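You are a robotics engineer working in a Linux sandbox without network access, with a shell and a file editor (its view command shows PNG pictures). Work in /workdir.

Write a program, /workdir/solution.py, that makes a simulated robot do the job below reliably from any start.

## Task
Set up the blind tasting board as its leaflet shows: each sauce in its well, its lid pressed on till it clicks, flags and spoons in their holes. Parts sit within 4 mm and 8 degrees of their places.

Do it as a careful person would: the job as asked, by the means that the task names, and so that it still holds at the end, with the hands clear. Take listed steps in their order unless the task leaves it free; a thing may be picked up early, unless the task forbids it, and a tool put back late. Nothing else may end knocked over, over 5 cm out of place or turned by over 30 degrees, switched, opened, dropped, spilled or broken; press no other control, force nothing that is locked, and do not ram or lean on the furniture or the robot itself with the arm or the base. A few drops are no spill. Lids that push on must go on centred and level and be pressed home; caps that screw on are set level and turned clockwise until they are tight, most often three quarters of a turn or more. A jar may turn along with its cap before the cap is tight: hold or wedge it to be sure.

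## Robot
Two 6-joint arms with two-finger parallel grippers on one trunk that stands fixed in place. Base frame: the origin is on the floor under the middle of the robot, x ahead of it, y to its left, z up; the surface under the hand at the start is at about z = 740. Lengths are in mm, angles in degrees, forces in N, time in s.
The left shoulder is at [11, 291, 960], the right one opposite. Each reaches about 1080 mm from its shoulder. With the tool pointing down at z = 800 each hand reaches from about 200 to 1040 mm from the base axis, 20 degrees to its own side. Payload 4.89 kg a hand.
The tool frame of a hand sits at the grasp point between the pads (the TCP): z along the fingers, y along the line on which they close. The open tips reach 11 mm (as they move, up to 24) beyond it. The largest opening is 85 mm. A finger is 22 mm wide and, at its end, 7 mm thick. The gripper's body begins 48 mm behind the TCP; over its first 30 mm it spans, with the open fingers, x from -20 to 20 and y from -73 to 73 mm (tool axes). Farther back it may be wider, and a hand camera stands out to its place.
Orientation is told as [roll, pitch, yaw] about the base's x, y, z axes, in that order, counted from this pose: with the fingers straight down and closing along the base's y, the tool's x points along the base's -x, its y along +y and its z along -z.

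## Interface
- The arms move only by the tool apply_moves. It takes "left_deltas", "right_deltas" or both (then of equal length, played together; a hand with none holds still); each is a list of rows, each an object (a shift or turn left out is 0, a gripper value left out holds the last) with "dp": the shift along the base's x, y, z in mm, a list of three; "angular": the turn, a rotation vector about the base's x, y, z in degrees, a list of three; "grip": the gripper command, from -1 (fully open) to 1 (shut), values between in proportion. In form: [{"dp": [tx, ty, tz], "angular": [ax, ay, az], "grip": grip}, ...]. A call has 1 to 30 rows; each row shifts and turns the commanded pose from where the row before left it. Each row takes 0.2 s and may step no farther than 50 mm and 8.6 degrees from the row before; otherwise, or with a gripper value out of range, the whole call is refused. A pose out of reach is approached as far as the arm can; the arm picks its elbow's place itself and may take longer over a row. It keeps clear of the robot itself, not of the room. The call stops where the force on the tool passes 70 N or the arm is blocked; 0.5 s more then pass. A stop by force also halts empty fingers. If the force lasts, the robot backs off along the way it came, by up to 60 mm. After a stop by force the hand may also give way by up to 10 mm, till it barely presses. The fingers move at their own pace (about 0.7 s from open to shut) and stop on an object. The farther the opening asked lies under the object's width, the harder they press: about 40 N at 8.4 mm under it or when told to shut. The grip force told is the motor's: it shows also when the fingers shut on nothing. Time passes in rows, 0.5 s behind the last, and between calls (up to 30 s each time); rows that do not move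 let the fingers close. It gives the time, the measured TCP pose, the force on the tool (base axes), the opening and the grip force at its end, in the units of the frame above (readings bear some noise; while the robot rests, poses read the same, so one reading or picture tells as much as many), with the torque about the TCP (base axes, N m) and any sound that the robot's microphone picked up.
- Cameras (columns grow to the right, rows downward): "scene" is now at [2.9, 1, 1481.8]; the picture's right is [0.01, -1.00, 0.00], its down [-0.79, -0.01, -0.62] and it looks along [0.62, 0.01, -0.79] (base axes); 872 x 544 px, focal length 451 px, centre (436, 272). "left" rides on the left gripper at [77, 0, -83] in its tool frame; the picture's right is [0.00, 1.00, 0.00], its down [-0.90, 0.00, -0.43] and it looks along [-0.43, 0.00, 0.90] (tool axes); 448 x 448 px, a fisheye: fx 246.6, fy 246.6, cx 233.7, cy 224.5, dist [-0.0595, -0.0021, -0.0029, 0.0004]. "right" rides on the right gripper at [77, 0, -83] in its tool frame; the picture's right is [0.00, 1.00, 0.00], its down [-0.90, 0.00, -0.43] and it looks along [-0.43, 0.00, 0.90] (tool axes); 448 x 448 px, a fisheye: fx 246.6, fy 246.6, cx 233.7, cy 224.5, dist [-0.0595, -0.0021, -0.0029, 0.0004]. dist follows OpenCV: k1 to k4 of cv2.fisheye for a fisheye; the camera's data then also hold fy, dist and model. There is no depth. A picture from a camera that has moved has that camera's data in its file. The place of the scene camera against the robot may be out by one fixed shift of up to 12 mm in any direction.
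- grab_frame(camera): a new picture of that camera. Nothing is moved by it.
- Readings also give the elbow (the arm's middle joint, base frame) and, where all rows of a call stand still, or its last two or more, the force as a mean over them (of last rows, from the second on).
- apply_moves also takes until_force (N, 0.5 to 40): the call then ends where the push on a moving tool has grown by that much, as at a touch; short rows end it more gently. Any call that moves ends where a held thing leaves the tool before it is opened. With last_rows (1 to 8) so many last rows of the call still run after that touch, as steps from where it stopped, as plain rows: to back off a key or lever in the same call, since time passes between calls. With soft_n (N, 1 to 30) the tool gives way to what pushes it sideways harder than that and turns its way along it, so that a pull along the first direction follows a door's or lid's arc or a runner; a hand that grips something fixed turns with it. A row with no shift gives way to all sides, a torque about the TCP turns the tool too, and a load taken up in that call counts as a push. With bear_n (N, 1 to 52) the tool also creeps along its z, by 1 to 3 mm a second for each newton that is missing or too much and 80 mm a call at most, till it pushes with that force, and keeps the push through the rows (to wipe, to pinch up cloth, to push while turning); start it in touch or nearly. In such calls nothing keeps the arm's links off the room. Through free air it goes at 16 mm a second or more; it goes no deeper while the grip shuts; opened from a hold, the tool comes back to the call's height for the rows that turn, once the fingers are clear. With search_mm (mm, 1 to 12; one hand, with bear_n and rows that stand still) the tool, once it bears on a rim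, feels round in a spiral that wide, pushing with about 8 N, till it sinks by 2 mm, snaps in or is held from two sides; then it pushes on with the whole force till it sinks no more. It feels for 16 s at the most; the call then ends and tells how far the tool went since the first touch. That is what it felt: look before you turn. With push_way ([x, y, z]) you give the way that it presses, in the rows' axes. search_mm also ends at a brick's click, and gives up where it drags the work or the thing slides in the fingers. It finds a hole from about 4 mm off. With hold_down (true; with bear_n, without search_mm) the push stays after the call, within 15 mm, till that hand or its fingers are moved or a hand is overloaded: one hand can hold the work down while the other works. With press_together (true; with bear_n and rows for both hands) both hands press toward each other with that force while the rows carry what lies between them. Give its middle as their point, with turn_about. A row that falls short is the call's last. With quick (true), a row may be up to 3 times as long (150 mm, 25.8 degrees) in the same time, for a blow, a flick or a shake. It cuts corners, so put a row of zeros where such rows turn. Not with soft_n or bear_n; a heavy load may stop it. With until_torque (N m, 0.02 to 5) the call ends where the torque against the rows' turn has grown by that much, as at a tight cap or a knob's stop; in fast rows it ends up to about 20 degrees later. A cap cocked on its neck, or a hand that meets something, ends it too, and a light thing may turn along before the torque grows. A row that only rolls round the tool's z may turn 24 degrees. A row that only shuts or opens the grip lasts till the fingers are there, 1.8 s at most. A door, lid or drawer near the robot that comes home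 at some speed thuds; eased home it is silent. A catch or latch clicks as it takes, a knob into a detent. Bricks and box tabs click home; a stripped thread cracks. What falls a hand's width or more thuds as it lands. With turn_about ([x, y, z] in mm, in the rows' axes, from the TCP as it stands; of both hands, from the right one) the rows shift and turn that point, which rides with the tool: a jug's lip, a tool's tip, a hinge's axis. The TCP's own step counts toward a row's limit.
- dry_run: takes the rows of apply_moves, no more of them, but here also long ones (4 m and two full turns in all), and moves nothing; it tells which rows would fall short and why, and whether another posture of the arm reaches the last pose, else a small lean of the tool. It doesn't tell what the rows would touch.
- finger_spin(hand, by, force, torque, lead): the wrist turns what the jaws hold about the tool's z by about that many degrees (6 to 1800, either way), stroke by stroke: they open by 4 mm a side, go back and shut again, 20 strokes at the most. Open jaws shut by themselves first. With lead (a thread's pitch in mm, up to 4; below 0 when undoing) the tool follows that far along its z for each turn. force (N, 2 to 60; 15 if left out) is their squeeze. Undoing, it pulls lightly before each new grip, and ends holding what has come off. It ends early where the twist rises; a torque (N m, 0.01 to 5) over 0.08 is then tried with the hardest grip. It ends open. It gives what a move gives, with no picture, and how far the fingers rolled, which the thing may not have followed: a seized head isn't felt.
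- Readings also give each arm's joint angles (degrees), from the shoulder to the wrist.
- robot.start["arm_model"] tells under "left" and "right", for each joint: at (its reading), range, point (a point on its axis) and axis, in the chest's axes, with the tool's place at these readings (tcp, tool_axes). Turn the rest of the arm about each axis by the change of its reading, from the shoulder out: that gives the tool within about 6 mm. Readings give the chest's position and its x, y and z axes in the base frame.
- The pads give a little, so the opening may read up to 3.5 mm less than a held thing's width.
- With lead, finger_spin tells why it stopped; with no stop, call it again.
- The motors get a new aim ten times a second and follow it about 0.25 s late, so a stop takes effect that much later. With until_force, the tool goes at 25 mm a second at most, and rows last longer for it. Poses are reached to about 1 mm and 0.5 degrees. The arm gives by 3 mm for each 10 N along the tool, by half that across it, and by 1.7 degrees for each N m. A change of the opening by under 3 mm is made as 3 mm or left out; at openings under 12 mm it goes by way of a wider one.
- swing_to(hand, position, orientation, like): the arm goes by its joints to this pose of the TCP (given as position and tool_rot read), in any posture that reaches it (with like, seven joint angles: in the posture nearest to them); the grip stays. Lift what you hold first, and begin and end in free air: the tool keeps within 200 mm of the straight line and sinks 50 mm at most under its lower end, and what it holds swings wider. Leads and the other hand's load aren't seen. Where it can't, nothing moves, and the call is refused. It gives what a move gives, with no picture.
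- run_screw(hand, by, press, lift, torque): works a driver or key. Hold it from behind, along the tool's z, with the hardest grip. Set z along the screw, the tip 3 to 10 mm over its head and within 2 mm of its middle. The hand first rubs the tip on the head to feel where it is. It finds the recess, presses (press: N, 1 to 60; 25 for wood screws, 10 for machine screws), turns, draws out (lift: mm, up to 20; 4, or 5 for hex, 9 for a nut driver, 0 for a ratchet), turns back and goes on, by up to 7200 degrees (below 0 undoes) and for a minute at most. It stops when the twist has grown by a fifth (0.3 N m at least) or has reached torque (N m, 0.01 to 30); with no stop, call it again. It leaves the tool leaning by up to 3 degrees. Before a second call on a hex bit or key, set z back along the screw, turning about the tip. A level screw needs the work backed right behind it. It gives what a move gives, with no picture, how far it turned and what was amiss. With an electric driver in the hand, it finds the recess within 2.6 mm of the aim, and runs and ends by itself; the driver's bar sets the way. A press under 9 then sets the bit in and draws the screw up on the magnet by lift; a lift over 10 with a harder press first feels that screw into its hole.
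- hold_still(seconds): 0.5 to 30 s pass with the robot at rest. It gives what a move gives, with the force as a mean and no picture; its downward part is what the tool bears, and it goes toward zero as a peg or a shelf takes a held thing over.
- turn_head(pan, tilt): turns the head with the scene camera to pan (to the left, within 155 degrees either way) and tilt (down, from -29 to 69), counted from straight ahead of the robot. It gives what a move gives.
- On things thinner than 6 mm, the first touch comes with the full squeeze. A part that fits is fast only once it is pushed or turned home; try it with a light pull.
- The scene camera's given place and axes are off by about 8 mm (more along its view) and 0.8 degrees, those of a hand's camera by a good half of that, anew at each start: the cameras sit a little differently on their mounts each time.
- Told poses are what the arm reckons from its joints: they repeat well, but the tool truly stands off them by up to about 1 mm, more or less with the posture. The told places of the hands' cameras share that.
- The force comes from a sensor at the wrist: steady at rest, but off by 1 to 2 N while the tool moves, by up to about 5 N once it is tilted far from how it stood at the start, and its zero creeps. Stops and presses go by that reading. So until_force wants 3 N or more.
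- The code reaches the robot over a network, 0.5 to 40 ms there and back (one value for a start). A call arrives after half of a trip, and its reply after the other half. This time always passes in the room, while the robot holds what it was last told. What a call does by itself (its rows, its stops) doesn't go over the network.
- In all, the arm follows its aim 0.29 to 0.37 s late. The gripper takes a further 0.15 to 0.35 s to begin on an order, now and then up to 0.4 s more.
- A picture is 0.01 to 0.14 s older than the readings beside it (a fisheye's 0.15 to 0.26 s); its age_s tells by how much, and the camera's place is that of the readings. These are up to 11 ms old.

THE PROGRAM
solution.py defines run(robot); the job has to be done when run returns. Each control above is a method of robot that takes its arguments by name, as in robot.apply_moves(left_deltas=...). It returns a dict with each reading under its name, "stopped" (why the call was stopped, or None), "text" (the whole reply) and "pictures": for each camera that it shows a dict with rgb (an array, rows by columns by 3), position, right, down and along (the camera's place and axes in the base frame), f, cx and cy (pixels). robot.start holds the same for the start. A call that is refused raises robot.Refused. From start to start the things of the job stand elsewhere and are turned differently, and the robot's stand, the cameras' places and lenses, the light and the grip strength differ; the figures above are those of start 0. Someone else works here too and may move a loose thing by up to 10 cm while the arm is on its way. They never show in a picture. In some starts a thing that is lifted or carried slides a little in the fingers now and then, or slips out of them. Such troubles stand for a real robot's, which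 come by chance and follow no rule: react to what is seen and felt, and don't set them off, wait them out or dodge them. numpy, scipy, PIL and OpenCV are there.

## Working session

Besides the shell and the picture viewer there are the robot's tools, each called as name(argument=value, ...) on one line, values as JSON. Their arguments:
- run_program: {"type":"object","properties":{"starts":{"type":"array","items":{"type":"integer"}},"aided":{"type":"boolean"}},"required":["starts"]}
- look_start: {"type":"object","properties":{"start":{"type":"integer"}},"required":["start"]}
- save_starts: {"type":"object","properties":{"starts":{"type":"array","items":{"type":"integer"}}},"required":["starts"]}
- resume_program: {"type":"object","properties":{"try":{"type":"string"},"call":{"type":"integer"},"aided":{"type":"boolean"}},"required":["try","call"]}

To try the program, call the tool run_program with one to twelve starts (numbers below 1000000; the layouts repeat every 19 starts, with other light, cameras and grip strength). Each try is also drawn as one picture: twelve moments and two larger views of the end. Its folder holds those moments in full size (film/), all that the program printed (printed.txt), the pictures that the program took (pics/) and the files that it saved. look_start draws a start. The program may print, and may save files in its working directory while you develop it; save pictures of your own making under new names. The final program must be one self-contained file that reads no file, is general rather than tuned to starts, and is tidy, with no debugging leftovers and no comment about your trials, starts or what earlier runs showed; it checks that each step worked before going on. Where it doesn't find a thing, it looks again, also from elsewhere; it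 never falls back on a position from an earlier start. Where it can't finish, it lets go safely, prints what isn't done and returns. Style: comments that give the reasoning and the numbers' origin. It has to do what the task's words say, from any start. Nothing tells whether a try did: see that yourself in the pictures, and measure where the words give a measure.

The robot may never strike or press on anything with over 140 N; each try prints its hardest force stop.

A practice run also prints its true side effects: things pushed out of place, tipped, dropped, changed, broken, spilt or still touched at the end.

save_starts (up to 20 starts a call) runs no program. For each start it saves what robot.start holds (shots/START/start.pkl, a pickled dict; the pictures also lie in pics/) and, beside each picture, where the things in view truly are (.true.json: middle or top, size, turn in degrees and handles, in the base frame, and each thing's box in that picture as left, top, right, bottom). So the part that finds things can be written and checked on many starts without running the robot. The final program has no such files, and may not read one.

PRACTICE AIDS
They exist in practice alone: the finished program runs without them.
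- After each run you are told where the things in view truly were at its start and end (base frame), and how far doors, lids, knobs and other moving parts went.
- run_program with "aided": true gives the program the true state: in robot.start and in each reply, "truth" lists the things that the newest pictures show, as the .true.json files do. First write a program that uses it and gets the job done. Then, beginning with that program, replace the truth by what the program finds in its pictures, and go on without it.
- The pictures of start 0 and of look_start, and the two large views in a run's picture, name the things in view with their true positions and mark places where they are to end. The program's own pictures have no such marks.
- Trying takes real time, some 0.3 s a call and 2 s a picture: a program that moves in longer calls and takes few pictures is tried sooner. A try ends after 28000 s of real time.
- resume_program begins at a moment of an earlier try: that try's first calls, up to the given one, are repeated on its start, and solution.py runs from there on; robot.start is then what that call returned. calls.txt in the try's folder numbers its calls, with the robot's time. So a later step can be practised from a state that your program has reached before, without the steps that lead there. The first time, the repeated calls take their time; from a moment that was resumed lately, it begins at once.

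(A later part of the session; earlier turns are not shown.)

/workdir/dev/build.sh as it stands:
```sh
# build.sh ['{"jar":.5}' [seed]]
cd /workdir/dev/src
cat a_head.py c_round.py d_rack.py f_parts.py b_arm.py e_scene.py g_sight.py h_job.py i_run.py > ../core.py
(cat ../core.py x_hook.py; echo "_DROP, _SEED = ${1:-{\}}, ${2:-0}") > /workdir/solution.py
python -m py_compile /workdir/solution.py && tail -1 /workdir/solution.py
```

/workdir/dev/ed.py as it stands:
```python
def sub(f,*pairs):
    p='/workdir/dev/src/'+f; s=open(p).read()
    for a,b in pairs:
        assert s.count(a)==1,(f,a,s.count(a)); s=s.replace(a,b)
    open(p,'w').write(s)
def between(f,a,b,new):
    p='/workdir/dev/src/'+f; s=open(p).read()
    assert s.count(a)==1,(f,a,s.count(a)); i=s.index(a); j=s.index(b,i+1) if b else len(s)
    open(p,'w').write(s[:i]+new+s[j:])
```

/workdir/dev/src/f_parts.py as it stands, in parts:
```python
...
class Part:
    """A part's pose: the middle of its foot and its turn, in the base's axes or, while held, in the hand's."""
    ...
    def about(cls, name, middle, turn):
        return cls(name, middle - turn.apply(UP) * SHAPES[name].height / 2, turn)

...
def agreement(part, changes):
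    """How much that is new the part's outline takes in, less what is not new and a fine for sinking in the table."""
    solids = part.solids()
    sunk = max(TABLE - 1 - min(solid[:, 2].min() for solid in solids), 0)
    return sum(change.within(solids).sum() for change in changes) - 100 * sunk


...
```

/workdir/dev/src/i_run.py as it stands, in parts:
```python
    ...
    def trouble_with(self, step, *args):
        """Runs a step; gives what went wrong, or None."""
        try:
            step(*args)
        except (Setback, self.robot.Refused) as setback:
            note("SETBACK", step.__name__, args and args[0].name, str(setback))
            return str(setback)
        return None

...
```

run_program(starts=[44,45,46,47,48,49,50,51], aided=true)

```text
start 44: the program ran to its end; ended at 2146 s after 1407 calls; force stops 0; side effects: none; picture: runs/024_start44/film.png
truly, at the start (base frame, mm): barbecue sauce sample middle [668.0, 58.0, 760.0], turned 88.0 degrees; pink flag middle [587.0, 197.0, 786.0], turned -92.0 degrees; mustard sample middle [652.0, -45.0, 760.0], turned -37.0 degrees; blue flag middle [589.0, 329.0, 786.0], turned -92.0 degrees; ketchup sample middle [321.0, -5.0, 760.0], turned 63.0 degrees; white flag middle [582.0, 106.0, 786.0], turned -92.0 degrees; relish sample middle [433.0, -192.0, 760.0], turned 35.0 degrees; purple flag middle [591.0, 281.0, 786.0], turned -92.0 degrees; burger sauce sample middle [468.0, -89.0, 760.0], turned -94.0 degrees; black flag middle [584.0, 149.0, 786.0], turned -92.0 degrees; mayonnaise sample middle [650.0, -138.0, 760.0], turned 17.0 degrees; teal flag middle [587.0, 237.0, 786.0], turned -92.0 degrees; tasting spoon middle [581.0, 63.0, 798.0], turned -92.0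 degrees; tasting spoon middle [580.0, 19.0, 798.0], turned -92.0 degrees; sample lid middle [661.0, 435.0, 746.0], turned 104.0 degrees; sample lid middle [299.0, 191.0, 746.0], turned 8.0 degrees
truly, at the end (base frame, mm): barbecue sauce sample middle [485.0, 280.0, 774.0], turned 80.0 degrees; pink flag middle [485.0, 239.0, 788.0], turned -90.0 degrees; mustard sample middle [484.0, 188.0, 774.0], turned -37.0 degrees; blue flag middle [482.0, 147.0, 788.0], turned -90.0 degrees; ketchup sample middle [485.0, 96.0, 774.0], turned 93.0 degrees; white flag middle [485.0, 52.0, 788.0], turned -90.0 degrees; relish sample middle [420.0, 280.0, 774.0], turned 36.0 degrees; purple flag middle [421.0, 235.0, 788.0], turned -90.0 degrees; burger sauce sample middle [420.0, 188.0, 774.0], turned -95.0 degrees; black flag middle [420.0, 143.0, 788.0], turned -90.0 degrees; mayonnaise sample middle [420.0, 96.0, 774.0], turned 14.0 degrees; teal flag middle [419.0, 55.0, 788.0], turned -90.0 degrees; tasting spoon middle [420.0, 13.0, 800.0], turned -90.0 degrees; tasting spoon middle [484.0, 15.0, 800.0], turned -90.0 degrees; sample lid middle [420.0, 280.0, 793.0], turned 104.0 degrees; sample lid middle [485.0, 96.0, 793.0], turned -7.0 degrees

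start 45: the program ran to its end; ended at 1809 s after 1238 calls; force stops 0; side effects: none; picture: runs/024_start45/film.png
truly, at the start (base frame, mm): barbecue sauce sample middle [308.0, -263.0, 760.0], turned -95.0 degrees; pink flag middle [640.0, 136.0, 786.0], turned -94.0 degrees; mustard sample middle [407.0, -219.0, 760.0], turned -153.0 degrees; blue flag middle [645.0, 267.0, 786.0], turned -94.0 degrees; ketchup sample middle [635.0, -127.0, 760.0], turned -164.0 degrees; white flag middle [632.0, 44.0, 786.0], turned -94.0 degrees; relish sample middle [316.0, 5.0, 760.0], turned -146.0 degrees; purple flag middle [646.0, 220.0, 786.0], turned -94.0 degrees; burger sauce sample middle [586.0, -258.0, 760.0], turned -65.0 degrees; black flag middle [635.0, 88.0, 786.0], turned -94.0 degrees; mayonnaise sample middle [456.0, -112.0, 760.0], turned 118.0 degrees; teal flag middle [640.0, 176.0, 786.0], turned -94.0 degrees; tasting spoon middle [630.0, 2.0, 798.0], turned -94.0 degrees; tasting spoon middle [628.0, -42.0, 798.0], turned -94.0 degrees; sample lid middle [379.0, 431.0, 746.0], turned -12.0 degrees; sample lid middle [516.0, 382.0, 746.0], turned 102.0 degrees
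truly, at the end (base frame, mm): barbecue sauce sample middle [484.0, 230.0, 774.0], turned -50.0 degrees; pink flag middle [485.0, 188.0, 788.0], turned -91.0 degrees; mustard sample middle [482.0, 137.0, 774.0], turned -154.0 degrees; blue flag middle [482.0, 96.0, 788.0], turned -91.0 degrees; ketchup sample middle [482.0, 45.0, 774.0], turned -135.0 degrees; white flag middle [482.0, 0.0, 788.0], turned 89.0 degrees; relish sample middle [420.0, 229.0, 774.0], turned -133.0 degrees; purple flag middle [419.0, 185.0, 788.0], turned -91.0 degrees; burger sauce sample middle [419.0, 138.0, 774.0], turned -65.0 degrees; black flag middle [418.0, 93.0, 788.0], turned -91.0 degrees; mayonnaise sample middle [418.0, 46.0, 774.0], turned 133.0 degrees; teal flag middle [417.0, 1.0, 788.0], turned -91.0 degrees; tasting spoon middle [418.0, -40.0, 800.0], turned 89.0 degrees; tasting spoon middle [481.0, -37.0, 800.0], turned -91.0 degrees; sample lid middle [418.0, 46.0, 793.0], turned 32.0 degrees; sample lid middle [484.0, 230.0, 793.0], turned 101.0 degrees

start 46: the program ran to its end; ended at 2109 s after 1317 calls; force stops 0; side effects: none; picture: runs/024_start46/film.png
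truly, at the start (base frame, mm): barbecue sauce sample middle [523.0, -155.0, 760.0], turned -39.0 degrees; pink flag middle [636.0, 93.0, 786.0], turned -99.0 degrees; mustard sample middle [434.0, -169.0, 760.0], turned 21.0 degrees; blue flag middle [655.0, 223.0, 786.0], turned -99.0 degrees; ketchup sample middle [337.0, -212.0, 760.0], turned -7.0 degrees; white flag middle [620.0, 3.0, 786.0], turned -99.0 degrees; relish sample middle [652.0, -204.0, 760.0], turned -97.0 degrees; purple flag middle [651.0, 176.0, 786.0], turned -99.0 degrees; burger sauce sample middle [412.0, -259.0, 760.0], turned 144.0 degrees; black flag middle [627.0, 46.0, 786.0], turned -99.0 degrees; mayonnaise sample middle [520.0, -242.0, 760.0], turned -172.0 degrees; teal flag middle [641.0, 133.0, 786.0], turned -99.0 degrees; tasting spoon middle [614.0, -39.0, 798.0], turned -99.0 degrees; tasting spoon middle [607.0, -83.0, 798.0], turned -99.0 degrees; sample lid middle [302.0, 136.0, 746.0], turned -172.0 degrees; sample lid middle [521.0, 407.0, 746.0], turned -73.0 degrees
truly, at the end (base frame, mm): barbecue sauce sample middle [484.0, 180.0, 774.0], turned -10.0 degrees; pink flag middle [484.0, 139.0, 788.0], turned -90.0 degrees; mustard sample middle [484.0, 89.0, 774.0], turned 21.0 degrees; blue flag middle [485.0, 47.0, 788.0], turned -90.0 degrees; ketchup sample middle [484.0, -4.0, 774.0], turned -8.0 degrees; white flag middle [484.0, -49.0, 788.0], turned -90.0 degrees; relish sample middle [421.0, 180.0, 774.0], turned -98.0 degrees; purple flag middle [420.0, 139.0, 788.0], turned -90.0 degrees; burger sauce sample middle [420.0, 88.0, 774.0], turned 147.0 degrees; black flag middle [420.0, 43.0, 788.0], turned -90.0 degrees; mayonnaise sample middle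 [421.0, -4.0, 774.0], turned -172.0 degrees; teal flag middle [420.0, -46.0, 788.0], turned -90.0 degrees; tasting spoon middle [484.0, -88.0, 800.0], turned -89.0 degrees; tasting spoon middle [420.0, -88.0, 800.0], turned -89.0 degrees; sample lid middle [484.0, -4.0, 793.0], turned 148.0 degrees; sample lid middle [421.0, 180.0, 793.0], turned -88.0 degrees

start 47: the program ran to its end; ended at 1948 s after 1289 calls; force stops 0; side effects: none; picture: runs/024_start47/film.png
truly, at the start (base frame, mm): barbecue sauce sample middle [435.0, -59.0, 760.0], turned 40.0 degrees; pink flag middle [593.0, 163.0, 786.0], turned -92.0 degrees; mustard sample middle [668.0, 86.0, 760.0], turned -104.0 degrees; blue flag middle [595.0, 295.0, 786.0], turned -92.0 degrees; ketchup sample middle [514.0, -84.0, 760.0], turned 5.0 degrees; white flag middle [589.0, 71.0, 786.0], turned -92.0 degrees; relish sample middle [594.0, -118.0, 760.0], turned 55.0 degrees; purple flag middle [597.0, 247.0, 786.0], turned -92.0 degrees; burger sauce sample middle [307.0, -16.0, 760.0], turned -123.0 degrees; black flag middle [590.0, 115.0, 786.0], turned -92.0 degrees; mayonnaise sample middle [480.0, -181.0, 760.0], turned -168.0 degrees; teal flag middle [593.0, 203.0, 786.0], turned -92.0 degrees; tasting spoon middle [588.0, 29.0, 798.0], turned -92.0 degrees; tasting spoon middle [587.0, -15.0, 798.0], turned -92.0 degrees; sample lid middle [309.0, 106.0, 746.0], turned 137.0 degrees; sample lid middle [352.0, 379.0, 746.0], turned 148.0 degrees
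truly, at the end (base frame, mm): barbecue sauce sample middle [484.0, 280.0, 774.0], turned -20.0 degrees; pink flag middle [485.0, 239.0, 788.0], turned -90.0 degrees; mustard sample middle [483.0, 188.0, 774.0], turned -71.0 degrees; blue flag middle [483.0, 146.0, 788.0], turned -90.0 degrees; ketchup sample middle [484.0, 96.0, 774.0], turned 5.0 degrees; white flag middle [483.0, 52.0, 788.0], turned -90.0 degrees; relish sample middle [420.0, 279.0, 774.0], turned 55.0 degrees; purple flag middle [419.0, 239.0, 788.0], turned -90.0 degrees; burger sauce sample middle [421.0, 187.0, 774.0], turned -124.0 degrees; black flag middle [420.0, 147.0, 788.0], turned -90.0 degrees; mayonnaise sample middle [421.0, 96.0, 774.0], turned -169.0 degrees; teal flag middle [422.0, 51.0, 788.0], turned 90.0 degrees; tasting spoon middle [420.0, 13.0, 800.0], turned -90.0 degrees; tasting spoon middle [484.0, 13.0, 800.0], turned -90.0 degrees; sample lid middle [484.0, 96.0, 793.0], turned 91.0 degrees; sample lid middle [484.0, 280.0, 793.0], turned 148.0 degrees

start 48: the program ran to its end; ended at 2204 s after 1490 calls; force stops 0; side effects: none; picture: runs/024_start48/film.png
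truly, at the start (base frame, mm): barbecue sauce sample middle [505.0, -78.0, 760.0], turned 82.0 degrees; pink flag middle [783.0, -17.0, 786.0], turned -94.0 degrees; mustard sample middle [579.0, -257.0, 760.0], turned -108.0 degrees; blue flag middle [789.0, 115.0, 786.0], turned -94.0 degrees; ketchup sample middle [538.0, -330.0, 760.0], turned 75.0 degrees; white flag middle [776.0, -108.0, 786.0], turned -94.0 degrees; relish sample middle [492.0, -209.0, 760.0], turned 158.0 degrees; purple flag middle [790.0, 67.0, 786.0], turned -94.0 degrees; burger sauce sample middle [655.0, -275.0, 760.0], turned -27.0 degrees; black flag middle [778.0, -64.0, 786.0], turned -94.0 degrees; mayonnaise sample middle [747.0, -325.0, 760.0], turned -85.0 degrees; teal flag middle [784.0, 24.0, 786.0], turned -94.0 degrees; tasting spoon middle [774.0, -150.0, 798.0], turned -94.0 degrees; tasting spoon middle [771.0, -194.0, 798.0], turned -94.0 degrees; sample lid middle [574.0, 239.0, 746.0], turned -123.0 degrees; sample lid middle [508.0, 29.0, 746.0], turned 107.0 degrees
truly, at the end (base frame, mm): barbecue sauce sample middle [684.0, 130.0, 774.0], turned 36.0 degrees; pink flag middle [683.0, 89.0, 788.0], turned -90.0 degrees; mustard sample middle [684.0, 39.0, 774.0], turned -105.0 degrees; blue flag middle [685.0, -3.0, 788.0], turned -90.0 degrees; ketchup sample middle [685.0, -53.0, 774.0], turned 75.0 degrees; white flag middle [684.0, -99.0, 788.0], turned -90.0 degrees; relish sample middle [620.0, 130.0, 774.0], turned 158.0 degrees; purple flag middle [621.0, 85.0, 788.0], turned -90.0 degrees; burger sauce sample middle [620.0, 38.0, 774.0], turned -28.0 degrees; black flag middle [619.0, -7.0, 788.0], turned -91.0 degrees; mayonnaise sample middle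 [620.0, -54.0, 774.0], turned -84.0 degrees; teal flag middle [620.0, -99.0, 788.0], turned 90.0 degrees; tasting spoon middle [681.0, -138.0, 800.0], turned -90.0 degrees; tasting spoon middle [621.0, -137.0, 800.0], turned -90.0 degrees; sample lid middle [620.0, -54.0, 793.0], turned 178.0 degrees; sample lid middle [685.0, -53.0, 793.0], turned 37.0 degrees

start 49: the program ran to its end; ended at 1680 s after 1170 calls; force stops 0; side effects: none; picture: runs/024_start49/film.png
truly, at the start (base frame, mm): barbecue sauce sample middle [562.0, -257.0, 760.0], turned 84.0 degrees; pink flag middle [525.0, 91.0, 786.0], turned -91.0 degrees; mustard sample middle [526.0, -173.0, 760.0], turned 45.0 degrees; blue flag middle [524.0, 223.0, 786.0], turned -91.0 degrees; ketchup sample middle [276.0, 86.0, 760.0], turned -149.0 degrees; white flag middle [521.0, 0.0, 786.0], turned -91.0 degrees; relish sample middle [335.0, -189.0, 760.0], turned 12.0 degrees; purple flag middle [527.0, 176.0, 786.0], turned -91.0 degrees; burger sauce sample middle [246.0, -216.0, 760.0], turned -119.0 degrees; black flag middle [522.0, 44.0, 786.0], turned -91.0 degrees; mayonnaise sample middle [260.0, 8.0, 760.0], turned 145.0 degrees; teal flag middle [523.0, 132.0, 786.0], turned -91.0 degrees; tasting spoon middle [521.0, -43.0, 798.0], turned -91.0 degrees; tasting spoon middle [520.0, -87.0, 798.0], turned -91.0 degrees; sample lid middle [268.0, 180.0, 746.0], turned -38.0 degrees; sample lid middle [273.0, 301.0, 746.0], turned -47.0 degrees
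truly, at the end (base frame, mm): barbecue sauce sample middle [435.0, 180.0, 774.0], turned 113.0 degrees; pink flag middle [434.0, 139.0, 788.0], turned -90.0 degrees; mustard sample middle [433.0, 88.0, 774.0], turned 75.0 degrees; blue flag middle [433.0, 43.0, 788.0], turned -90.0 degrees; ketchup sample middle [434.0, -4.0, 774.0], turned -149.0 degrees; white flag middle [434.0, -49.0, 788.0], turned -90.0 degrees; relish sample middle [370.0, 179.0, 774.0], turned 12.0 degrees; purple flag middle [370.0, 135.0, 788.0], turned -90.0 degrees; burger sauce sample middle [370.0, 88.0, 774.0], turned -119.0 degrees; black flag middle [370.0, 43.0, 788.0], turned -90.0 degrees; mayonnaise sample middle [370.0, -4.0, 774.0], turned 145.0 degrees; teal flag middle [370.0, -49.0, 788.0], turned -90.0 degrees; tasting spoon middle [434.0, -88.0, 800.0], turned -90.0 degrees; tasting spoon middle [370.0, -87.0, 800.0], turned -90.0 degrees; sample lid middle [434.0, -4.0, 793.0], turned 7.0 degrees; sample lid middle [370.0, -4.0, 793.0], turned -47.0 degrees

start 50: the program ran to its end; ended at 1808 s after 1259 calls; force stops 0; side effects: none; picture: runs/024_start50/film.png
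truly, at the start (base frame, mm): barbecue sauce sample middle [430.0, -130.0, 760.0], turned -40.0 degrees; pink flag middle [595.0, 98.0, 786.0], turned -94.0 degrees; mustard sample middle [440.0, -232.0, 760.0], turned 95.0 degrees; blue flag middle [602.0, 230.0, 786.0], turned -94.0 degrees; ketchup sample middle [300.0, -76.0, 760.0], turned -100.0 degrees; white flag middle [587.0, 7.0, 786.0], turned -94.0 degrees; relish sample middle [504.0, -133.0, 760.0], turned 104.0 degrees; purple flag middle [602.0, 182.0, 786.0], turned -94.0 degrees; burger sauce sample middle [303.0, 97.0, 760.0], turned 170.0 degrees; black flag middle [590.0, 51.0, 786.0], turned -94.0 degrees; mayonnaise sample middle [366.0, -215.0, 760.0], turned 35.0 degrees; teal flag middle [596.0, 138.0, 786.0], turned -94.0 degrees; tasting spoon middle [584.0, -35.0, 798.0], turned -94.0 degrees; tasting spoon middle [581.0, -79.0, 798.0], turned -94.0 degrees; sample lid middle [620.0, 388.0, 746.0], turned -46.0 degrees; sample lid middle [490.0, 345.0, 746.0], turned -58.0 degrees
truly, at the end (base frame, mm): barbecue sauce sample middle [484.0, 230.0, 774.0], turned 4.0 degrees; pink flag middle [485.0, 189.0, 788.0], turned -90.0 degrees; mustard sample middle [483.0, 138.0, 774.0], turned 80.0 degrees; blue flag middle [484.0, 95.0, 788.0], turned -90.0 degrees; ketchup sample middle [485.0, 46.0, 774.0], turned -101.0 degrees; white flag middle [484.0, 1.0, 788.0], turned -90.0 degrees; relish sample middle [420.0, 230.0, 774.0], turned 104.0 degrees; purple flag middle [421.0, 185.0, 788.0], turned -90.0 degrees; burger sauce sample middle [420.0, 138.0, 774.0], turned -160.0 degrees; black flag middle [421.0, 95.0, 788.0], turned 90.0 degrees; mayonnaise sample middle [421.0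, 46.0, 774.0], turned 31.0 degrees; teal flag middle [421.0, 1.0, 788.0], turned -90.0 degrees; tasting spoon middle [421.0, -37.0, 800.0], turned -90.0 degrees; tasting spoon middle [485.0, -39.0, 800.0], turned -90.0 degrees; sample lid middle [420.0, 138.0, 793.0], turned -46.0 degrees; sample lid middle [483.0, 138.0, 793.0], turned -58.0 degrees

start 51: the program ran to its end; ended at 2204 s after 1485 calls; force stops 0; side effects: none; picture: runs/024_start51/film.png
truly, at the start (base frame, mm): barbecue sauce sample middle [632.0, -20.0, 760.0], turned 107.0 degrees; pink flag middle [540.0, 150.0, 786.0], turned -89.0 degrees; mustard sample middle [505.0, -104.0, 760.0], turned 2.0 degrees; blue flag middle [536.0, 282.0, 786.0], turned -89.0 degrees; ketchup sample middle [342.0, -130.0, 760.0], turned -118.0 degrees; white flag middle [540.0, 58.0, 786.0], turned -89.0 degrees; relish sample middle [454.0, -210.0, 760.0], turned 66.0 degrees; purple flag middle [540.0, 234.0, 786.0], turned -89.0 degrees; burger sauce sample middle [279.0, -215.0, 760.0], turned 43.0 degrees; black flag middle [539.0, 102.0, 786.0], turned -89.0 degrees; mayonnaise sample middle [254.0, -49.0, 760.0], turned 62.0 degrees; teal flag middle [538.0, 190.0, 786.0], turned -89.0 degrees; tasting spoon middle [541.0, 16.0, 798.0], turned -89.0 degrees; tasting spoon middle [541.0, -28.0, 798.0], turned -89.0 degrees; sample lid middle [266.0, 155.0, 746.0], turned -123.0 degrees; sample lid middle [338.0, 358.0, 746.0], turned -123.0 degrees
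truly, at the end (base frame, mm): barbecue sauce sample middle [433.0, 230.0, 774.0], turned 124.0 degrees; pink flag middle [435.0, 185.0, 788.0], turned -90.0 degrees; mustard sample middle [434.0, 138.0, 774.0], turned 56.0 degrees; blue flag middle [434.0, 97.0, 788.0], turned -90.0 degrees; ketchup sample middle [434.0, 46.0, 774.0], turned -118.0 degrees; white flag middle [434.0, 1.0, 788.0], turned -90.0 degrees; relish sample middle [370.0, 230.0, 774.0], turned -13.0 degrees; purple flag middle [370.0, 185.0, 788.0], turned -90.0 degrees; burger sauce sample middle [369.0, 138.0, 774.0], turned 40.0 degrees; black flag middle [371.0, 97.0, 788.0], turned -90.0 degrees; mayonnaise sample middle [370.0, 46.0, 774.0], turned 62.0 degrees; teal flag middle [370.0, 1.0, 788.0], turned -90.0 degrees; tasting spoon middle [434.0, -37.0, 800.0], turned -90.0 degrees; tasting spoon middle [368.0, -38.0, 800.0], turned -90.0 degrees; sample lid middle [434.0, 46.0, 793.0], turned -108.0 degrees; sample lid middle [434.0, 138.0, 793.0], turned -124.0 degrees
```

```bash
cd /workdir/runs; for d in 024*; do echo "$d drops=$(grep -c 'FORCED' $d/notes.txt) setbacks=$(grep -c SETBACK $d/notes.txt) pressedTrue=$(grep -c 'pressed.*True' $d/notes.txt) printed: $(cat $d/printed.txt)"; done; grep -h SETBACK 024*/notes.txt | sed 's/^\[[0-9]*\] SETBACK //' | awk '{$2="";print}' | sed 's/sauce //' | sort | uniq -c | sort -rn; grep -h "HEARD\|STOP" 024*/notes.txt | sed 's/^\[[0-9]*\] //' | cut -c1-70 | sort | uniq -c | sort -rn | head -20
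```

```text
024_start44 drops=5 setbacks=9 pressedTrue=6 printed: 
024_start45 drops=3 setbacks=4 pressedTrue=6 printed: 
024_start46 drops=7 setbacks=9 pressedTrue=6 printed: 
024_start47 drops=4 setbacks=7 pressedTrue=6 printed: 
024_start48 drops=6 setbacks=9 pressedTrue=6 printed: 
024_start49 drops=3 setbacks=4 pressedTrue=6 printed: 
024_start50 drops=4 setbacks=5 pressedTrue=6 printed: 
024_start51 drops=7 setbacks=10 pressedTrue=6 printed: 
     41 place  it slipped out of the fingers
      9 place  it has to be put down and taken anew
      4 place  the fingers did not close on it
      1 place  the hands touched
      1 place  it is not seen to be in its place
      1 place  it is no longer where it was
     15 STOP stopped in row 3 (left hand): it sank and bears again, or is held
      9 STOP stopped in row 3 (right hand): it sank and bears again, or is hel
      2 HEARD thud
      1 STOP stopped in row 4 (right hand): the held thing left the tool; the 
      1 STOP stopped in row 3 (left hand): the held thing left the tool; the c
      1 STOP stopped in row 1 (right hand): the held thing left the tool; the 
```

```bash
cd /workdir/dev; python t_off.py '024*' 2>&1 | tail -25
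```

```text
44 1247 [-0.   0.1] 0.1 0 -90.0 [746.0, 854.0] [-0.1 -0.4]
44 1330 [-0.  -0.1] 0.1 0 -90.0 [746.0, 854.0] [-0.2 -0.1]
45 994 [-0.   0.4] 0.4 0 -90.0 [746.0, 854.0] [ 0.4 -1. ]
45 1133 [-2.6  1. ] 2.8 4 89.0 [746.0, 854.0] [0.5 0.4]
45 1167 [ 1.5 -2.9] 3.3 4 89.0 [745.0, 855.0] [0.5 0.4]
46 1231 [-0.2 -1.1] 1.2 0 -89.0 [746.0, 854.0] [0.7 0.4]
46 1267 [-0.3 -1.2] 1.2 0 -89.0 [746.0, 854.0] [0.6 0.3]
47 1199 [-0.5  0.3] 0.6 0 -90.0 [746.0, 854.0] [ 0.4 -0.1]
47 1246 [-0.2  0.3] 0.4 0 -90.0 [746.0, 854.0] [ 0.2 -0. ]
48 1412 [-3.3 -0.4] 3.3 4 -90.0 [746.0, 854.0] [0.5 0.1]
48 1456 [ 1.  -0.4] 1.0 0 -90.0 [746.0, 854.0] [0.3 0.1]
49 1071 [ 0.2 -0.8] 0.8 0 -90.0 [746.0, 854.0] [ 0.4 -0.2]
49 1119 [0.2 0.1] 0.3 0 -90.0 [746.0, 854.0] [0.4 0.1]
50 1059 [3.1 2.1] 3.7 4 -90.0 [745.0, 854.0] [-0.9 -0. ]
50 1088 [ 3.1 -0.9] 3.3 4 -90.0 [746.0, 854.0] [-0.9 -0. ]
50 1181 [ 1.3 -0.1] 1.3 0 -90.0 [746.0, 854.0] [-0.8  0.1]
51 1383 [ 0.1 -0. ] 0.1 0 -90.0 [746.0, 854.0] [ 0.3 -0.3]
51 1434 [-2.2 -0.9] 2.3 2 -90.0 [746.0, 854.0] [-0.3 -0.9]
48 [1.2 2.1 2.6 3.1] Counter({np.float64(4.0): 29, np.float64(3.0): 7, np.float64(2.0): 7, np.float64(5.0): 4, np.float64(1.0): 1}) [-0.1 -0.3]
```

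```bash
cd /workdir/dev; python - <<'EOF'
from ed import *
sub('i_run.py',('''        except (Setback, self.robot.Refused) as setback:
''','''        except (Setback, self.robot.Refused, ValueError) as setback:  # the last is a fit that a bad picture defeats
'''))
EOF
bash build.sh; python final.py; cp /workdir/solution.py final_v2.py; grep -n -i "trial\|start [0-9]\|debug\|truth\|pickle\|open(\|aided\|earlier run" /workdir/solution.py; grep -n "^# ----" /workdir/solution.py; sed -n '/def trouble_with/,$p' /workdir/solution.py
```

```text
_DROP, _SEED = {}, 0
1844 lines
682:        trial = Part.about(part.name, part.middle + step[:3], Rotation.from_rotvec(spin) * part.turn)
683:        score = agreement(trial, changes)
685:            part, best = trial, score
18:# ---- The things' measures ----
51:# ---- Geometry and pictures ----
178:# ---- Finding the board ----
304:# ---- Finding jars and lids ----
417:# ---- Finding the rack ----
490:# ---- The parts as solids ----
604:# ---- Finding a part that has fallen ----
802:# ---- An arm ----
1002:# ---- What is known of the scene ----
1058:# ---- Ways to take a part ----
1135:# ---- Looking about ----
1327:# ---- Doing the job ----
    def trouble_with(self, step, *args):
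        """Runs a step; gives what went wrong, or None."""
        try:
            step(*args)
        except (Setback, self.robot.Refused, ValueError) as setback:  # the last is a fit that a bad picture defeats
            return str(setback)
        return None

    def attempt(self, step, *args):
        """Tries a step till it works; gives the last reason if it never does."""
        self.astray, self.wary, self.tried, self.slot = False, False, [], None
        for arm in self.arms:
            arm.clicked = False
        for _ in range(12):
            reason = self.trouble_with(step, *args)
            if not reason:
                break
            if self.trouble_with(self.get_clear) and self.trouble_with(self.get_clear):
                self.trouble_with(self.abandon)
        return reason

    def abandon(self):
        """The last resort: lowers the load where it is till it touches, and lets go."""
        for arm in self.arms:
            if arm.held:
                arm.lower(TABLE + tip_reach(0))
                arm.let_go()
        self.get_clear()

    def park(self):
        for arm in self.arms:
            arm.park()


def run(robot):
    # The leaflet's steps in its order, each with the words by which to report it.
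    steps = {Part(sauce, [*ab, WELL_FLOOR]): f"the {sauce} jar" for sauce, ab in WELLS.items()}
    steps |= {Part("lid", [*ab, LID_ON_JAR - LID_HEIGHT]): f"the lid of the {sauce} jar" for sauce, ab in WELLS.items()}
    steps |= {Part(colour, [*ab, HOLE_FLOOR], turned(90)): f"the {colour} flag" for colour, ab in FLAG_HOLES.items()}
    steps |= {Part("spoon", [*ab, HOLE_FLOOR], turned(90)): f"the {row} spoon"
              for row, ab in zip(("back", "front"), SPOON_HOLES)}
    job = Job(robot)
    if reason := job.attempt(job.get_bearings):
        print("Nothing is done:", reason)
    else:
        job.todo = list(steps)
    while job.todo:
        goal = job.todo.pop(0)
        if reason := job.attempt(job.place, goal):
            print(f"Not done: {steps[goal]}: {reason}")
    for goal in job.jolted:
        if goal in job.scene.done and (reason := job.attempt(job.straighten, goal)):
            print(f"Not checked for its turn: {steps[goal]}: {reason}")
    job.attempt(job.park)
```

```bash
cd /workdir/dev; python - <<'EOF'
from ed import *
sub('f_parts.py',('        trial = Part.about(','        nudged = Part.about('),('agreement(trial, changes)','agreement(nudged, changes)'),('part, best = trial, score','part, best = nudged, score'))
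EOF
bash build.sh; python final.py; cp /workdir/solution.py final_v2.py; md5sum /workdir/solution.py
```

```text
_DROP, _SEED = {}, 0
1844 lines
54701ba4c488de61612da388005a18c8  /workdir/solution.py
```

run_program(starts=[1052,1053,1054,1055,1056])

```text
start 1052: the program ran to its end; ended at 1380 s after 1008 calls; force stops 0; side effects: none; picture: runs/025_start1052/film.png
truly, at the start (base frame, mm): barbecue sauce sample middle [308.0, -263.0, 760.0], turned -95.0 degrees; pink flag middle [640.0, 136.0, 786.0], turned -94.0 degrees; mustard sample middle [407.0, -219.0, 760.0], turned -153.0 degrees; blue flag middle [645.0, 268.0, 786.0], turned -94.0 degrees; ketchup sample middle [635.0, -127.0, 760.0], turned -164.0 degrees; white flag middle [632.0, 44.0, 786.0], turned -94.0 degrees; relish sample middle [316.0, 6.0, 760.0], turned -146.0 degrees; purple flag middle [646.0, 220.0, 786.0], turned -94.0 degrees; burger sauce sample middle [586.0, -258.0, 760.0], turned -65.0 degrees; black flag middle [635.0, 88.0, 786.0], turned -94.0 degrees; mayonnaise sample middle [456.0, -112.0, 760.0], turned 118.0 degrees; teal flag middle [640.0, 176.0, 786.0], turned -94.0 degrees; tasting spoon middle [630.0, 2.0, 798.0], turned -94.0 degrees; tasting spoon middle [628.0, -42.0, 798.0], turned -94.0 degrees; sample lid middle [379.0, 431.0, 746.0], turned -12.0 degrees; sample lid middle [516.0, 382.0, 746.0], turned 102.0 degrees
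truly, at the end (base frame, mm): barbecue sauce sample middle [484.0, 230.0, 774.0], turned -17.0 degrees; pink flag middle [484.0, 189.0, 788.0], turned -90.0 degrees; mustard sample middle [484.0, 138.0, 774.0], turned -153.0 degrees; blue flag middle [483.0, 97.0, 788.0], turned -90.0 degrees; ketchup sample middle [484.0, 46.0, 774.0], turned 166.0 degrees; white flag middle [484.0, 1.0, 788.0], turned -90.0 degrees; relish sample middle [420.0, 230.0, 774.0], turned -145.0 degrees; purple flag middle [421.0, 185.0, 788.0], turned -90.0 degrees; burger sauce sample middle [419.0, 138.0, 774.0], turned -65.0 degrees; black flag middle [420.0, 93.0, 788.0], turned -90.0 degrees; mayonnaise sample middle [421.0, 46.0, 774.0], turned 118.0 degrees; teal flag middle [419.0, 1.0, 788.0], turned -90.0 degrees; tasting spoon middle [419.0, -40.0, 800.0], turned -90.0 degrees; tasting spoon middle [485.0, -40.0, 800.0], turned -90.0 degrees; sample lid middle [421.0, 46.0, 793.0], turned -12.0 degrees; sample lid middle [484.0, 230.0, 793.0], turned 101.0 degrees

start 1053: the program ran to its end; ended at 1385 s after 987 calls; force stops 0; side effects: none; picture: runs/025_start1053/film.png
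truly, at the start (base frame, mm): barbecue sauce sample middle [523.0, -155.0, 760.0], turned -39.0 degrees; pink flag middle [636.0, 93.0, 786.0], turned -99.0 degrees; mustard sample middle [434.0, -169.0, 760.0], turned 21.0 degrees; blue flag middle [655.0, 224.0, 786.0], turned -99.0 degrees; ketchup sample middle [337.0, -212.0, 760.0], turned -7.0 degrees; white flag middle [620.0, 3.0, 786.0], turned -99.0 degrees; relish sample middle [652.0, -204.0, 760.0], turned -97.0 degrees; purple flag middle [651.0, 176.0, 786.0], turned -99.0 degrees; burger sauce sample middle [412.0, -259.0, 760.0], turned 144.0 degrees; black flag middle [627.0, 46.0, 786.0], turned -99.0 degrees; mayonnaise sample middle [520.0, -242.0, 760.0], turned -172.0 degrees; teal flag middle [641.0, 133.0, 786.0], turned -99.0 degrees; tasting spoon middle [614.0, -39.0, 798.0], turned -99.0 degrees; tasting spoon middle [607.0, -82.0, 798.0], turned -99.0 degrees; sample lid middle [302.0, 136.0, 746.0], turned -172.0 degrees; sample lid middle [521.0, 407.0, 746.0], turned -73.0 degrees
truly, at the end (base frame, mm): barbecue sauce sample middle [484.0, 179.0, 774.0], turned -9.0 degrees; pink flag middle [483.0, 139.0, 788.0], turned -90.0 degrees; mustard sample middle [484.0, 88.0, 774.0], turned 22.0 degrees; blue flag middle [483.0, 47.0, 788.0], turned -89.0 degrees; ketchup sample middle [484.0, -4.0, 774.0], turned -5.0 degrees; white flag middle [486.0, -49.0, 788.0], turned -90.0 degrees; relish sample middle [421.0, 181.0, 774.0], turned -97.0 degrees; purple flag middle [420.0, 136.0, 788.0], turned -90.0 degrees; burger sauce sample middle [420.0, 88.0, 774.0], turned 144.0 degrees; black flag middle [420.0, 43.0, 788.0], turned -90.0 degrees; mayonnaise sample middle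 [421.0, -5.0, 774.0], turned -171.0 degrees; teal flag middle [422.0, -49.0, 788.0], turned -90.0 degrees; tasting spoon middle [420.0, -85.0, 800.0], turned -90.0 degrees; tasting spoon middle [482.0, -87.0, 800.0], turned -89.0 degrees; sample lid middle [484.0, -4.0, 793.0], turned -127.0 degrees; sample lid middle [421.0, 181.0, 793.0], turned -88.0 degrees

start 1054: the program ran to its end; ended at 1308 s after 953 calls; force stops 0; side effects: none; picture: runs/025_start1054/film.png
truly, at the start (base frame, mm): barbecue sauce sample middle [435.0, -60.0, 760.0], turned 40.0 degrees; pink flag middle [593.0, 163.0, 786.0], turned -92.0 degrees; mustard sample middle [668.0, 85.0, 760.0], turned -104.0 degrees; blue flag middle [595.0, 294.0, 786.0], turned -92.0 degrees; ketchup sample middle [514.0, -85.0, 760.0], turned 5.0 degrees; white flag middle [589.0, 71.0, 786.0], turned -92.0 degrees; relish sample middle [594.0, -118.0, 760.0], turned 55.0 degrees; purple flag middle [597.0, 247.0, 786.0], turned -92.0 degrees; burger sauce sample middle [307.0, -16.0, 760.0], turned -123.0 degrees; black flag middle [590.0, 115.0, 786.0], turned -92.0 degrees; mayonnaise sample middle [480.0, -182.0, 760.0], turned -168.0 degrees; teal flag middle [593.0, 203.0, 786.0], turned -92.0 degrees; tasting spoon middle [588.0, 29.0, 798.0], turned -92.0 degrees; tasting spoon middle [587.0, -15.0, 798.0], turned -92.0 degrees; sample lid middle [309.0, 106.0, 746.0], turned 137.0 degrees; sample lid middle [352.0, 379.0, 746.0], turned 148.0 degrees
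truly, at the end (base frame, mm): barbecue sauce sample middle [484.0, 279.0, 774.0], turned -20.0 degrees; pink flag middle [484.0, 239.0, 788.0], turned -90.0 degrees; mustard sample middle [484.0, 188.0, 774.0], turned -134.0 degrees; blue flag middle [484.0, 147.0, 788.0], turned -90.0 degrees; ketchup sample middle [484.0, 96.0, 774.0], turned 6.0 degrees; white flag middle [484.0, 52.0, 788.0], turned -89.0 degrees; relish sample middle [420.0, 279.0, 774.0], turned 55.0 degrees; purple flag middle [420.0, 235.0, 788.0], turned -90.0 degrees; burger sauce sample middle [421.0, 188.0, 774.0], turned -124.0 degrees; black flag middle [420.0, 143.0, 788.0], turned -90.0 degrees; mayonnaise sample middle [421.0, 96.0, 774.0], turned -168.0 degrees; teal flag middle [420.0, 51.0, 788.0], turned -90.0 degrees; tasting spoon middle [420.0, 12.0, 800.0], turned -90.0 degrees; tasting spoon middle [484.0, 10.0, 800.0], turned -90.0 degrees; sample lid middle [484.0, 96.0, 793.0], turned 92.0 degrees; sample lid middle [421.0, 96.0, 793.0], turned 148.0 degrees

start 1055: the program ran to its end; ended at 1463 s after 1039 calls; force stops 0; side effects: none; picture: runs/025_start1055/film.png
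truly, at the start (base frame, mm): barbecue sauce sample middle [505.0, -78.0, 760.0], turned 82.0 degrees; pink flag middle [783.0, -17.0, 786.0], turned -94.0 degrees; mustard sample middle [579.0, -257.0, 760.0], turned -108.0 degrees; blue flag middle [789.0, 115.0, 786.0], turned -94.0 degrees; ketchup sample middle [538.0, -330.0, 760.0], turned 75.0 degrees; white flag middle [776.0, -108.0, 786.0], turned -94.0 degrees; relish sample middle [492.0, -209.0, 760.0], turned 158.0 degrees; purple flag middle [790.0, 67.0, 786.0], turned -94.0 degrees; burger sauce sample middle [655.0, -275.0, 760.0], turned -27.0 degrees; black flag middle [778.0, -64.0, 786.0], turned -94.0 degrees; mayonnaise sample middle [747.0, -325.0, 760.0], turned -85.0 degrees; teal flag middle [784.0, 24.0, 786.0], turned -94.0 degrees; tasting spoon middle [774.0, -150.0, 798.0], turned -94.0 degrees; tasting spoon middle [771.0, -194.0, 798.0], turned -94.0 degrees; sample lid middle [574.0, 239.0, 746.0], turned -123.0 degrees; sample lid middle [508.0, 29.0, 746.0], turned 107.0 degrees
truly, at the end (base frame, mm): barbecue sauce sample middle [684.0, 130.0, 774.0], turned 22.0 degrees; pink flag middle [683.0, 89.0, 788.0], turned -90.0 degrees; mustard sample middle [683.0, 39.0, 774.0], turned -107.0 degrees; blue flag middle [683.0, -3.0, 788.0], turned -90.0 degrees; ketchup sample middle [684.0, -53.0, 774.0], turned 75.0 degrees; white flag middle [683.0, -99.0, 788.0], turned -90.0 degrees; relish sample middle [620.0, 130.0, 774.0], turned 158.0 degrees; purple flag middle [620.0, 85.0, 788.0], turned -90.0 degrees; burger sauce sample middle [620.0, 38.0, 774.0], turned -28.0 degrees; black flag middle [620.0, -7.0, 788.0], turned -90.0 degrees; mayonnaise sample middle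 [621.0, -54.0, 774.0], turned -85.0 degrees; teal flag middle [620.0, -98.0, 788.0], turned -90.0 degrees; tasting spoon middle [617.0, -137.0, 800.0], turned -89.0 degrees; tasting spoon middle [681.0, -136.0, 800.0], turned -90.0 degrees; sample lid middle [621.0, -54.0, 793.0], turned -123.0 degrees; sample lid middle [684.0, -53.0, 793.0], turned 107.0 degrees

start 1056: the program ran to its end; ended at 1397 s after 1024 calls; force stops 0; side effects: none; picture: runs/025_start1056/film.png
truly, at the start (base frame, mm): barbecue sauce sample middle [562.0, -257.0, 760.0], turned 84.0 degrees; pink flag middle [525.0, 91.0, 786.0], turned -91.0 degrees; mustard sample middle [526.0, -173.0, 760.0], turned 45.0 degrees; blue flag middle [524.0, 223.0, 786.0], turned -91.0 degrees; ketchup sample middle [276.0, 86.0, 760.0], turned -149.0 degrees; white flag middle [521.0, 0.0, 786.0], turned -91.0 degrees; relish sample middle [335.0, -188.0, 760.0], turned 12.0 degrees; purple flag middle [527.0, 176.0, 786.0], turned -91.0 degrees; burger sauce sample middle [246.0, -216.0, 760.0], turned -119.0 degrees; black flag middle [522.0, 44.0, 786.0], turned -91.0 degrees; mayonnaise sample middle [260.0, 8.0, 760.0], turned 145.0 degrees; teal flag middle [523.0, 132.0, 786.0], turned -91.0 degrees; tasting spoon middle [521.0, -42.0, 798.0], turned -91.0 degrees; tasting spoon middle [521.0, -86.0, 798.0], turned -91.0 degrees; sample lid middle [268.0, 180.0, 746.0], turned -38.0 degrees; sample lid middle [273.0, 301.0, 746.0], turned -47.0 degrees
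truly, at the end (base frame, mm): barbecue sauce sample middle [434.0, 180.0, 774.0], turned 115.0 degrees; pink flag middle [432.0, 135.0, 788.0], turned -91.0 degrees; mustard sample middle [434.0, 88.0, 774.0], turned 74.0 degrees; blue flag middle [434.0, 47.0, 788.0], turned -90.0 degrees; ketchup sample middle [435.0, -4.0, 774.0], turned -149.0 degrees; white flag middle [434.0, -48.0, 788.0], turned -90.0 degrees; relish sample middle [370.0, 179.0, 774.0], turned 12.0 degrees; purple flag middle [369.0, 136.0, 788.0], turned -89.0 degrees; burger sauce sample middle [370.0, 87.0, 774.0], turned -105.0 degrees; black flag middle [369.0, 43.0, 788.0], turned -90.0 degrees; mayonnaise sample middle [370.0, -3.0, 774.0], turned 145.0 degrees; teal flag middle [369.0, -49.0, 788.0], turned -90.0 degrees; tasting spoon middle [435.0, -87.0, 800.0], turned -90.0 degrees; tasting spoon middle [370.0, -87.0, 800.0], turned -90.0 degrees; sample lid middle [435.0, -4.0, 793.0], turned -67.0 degrees; sample lid middle [370.0, -3.0, 793.0], turned -47.0 degrees
```

```bash
cd /workdir/runs; for d in 025*; do echo "$d printed: [$(cat $d/printed.txt)]"; done
```

```text
025_start1052 printed: []
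025_start1053 printed: []
025_start1054 printed: []
025_start1055 printed: []
025_start1056 printed: []
```

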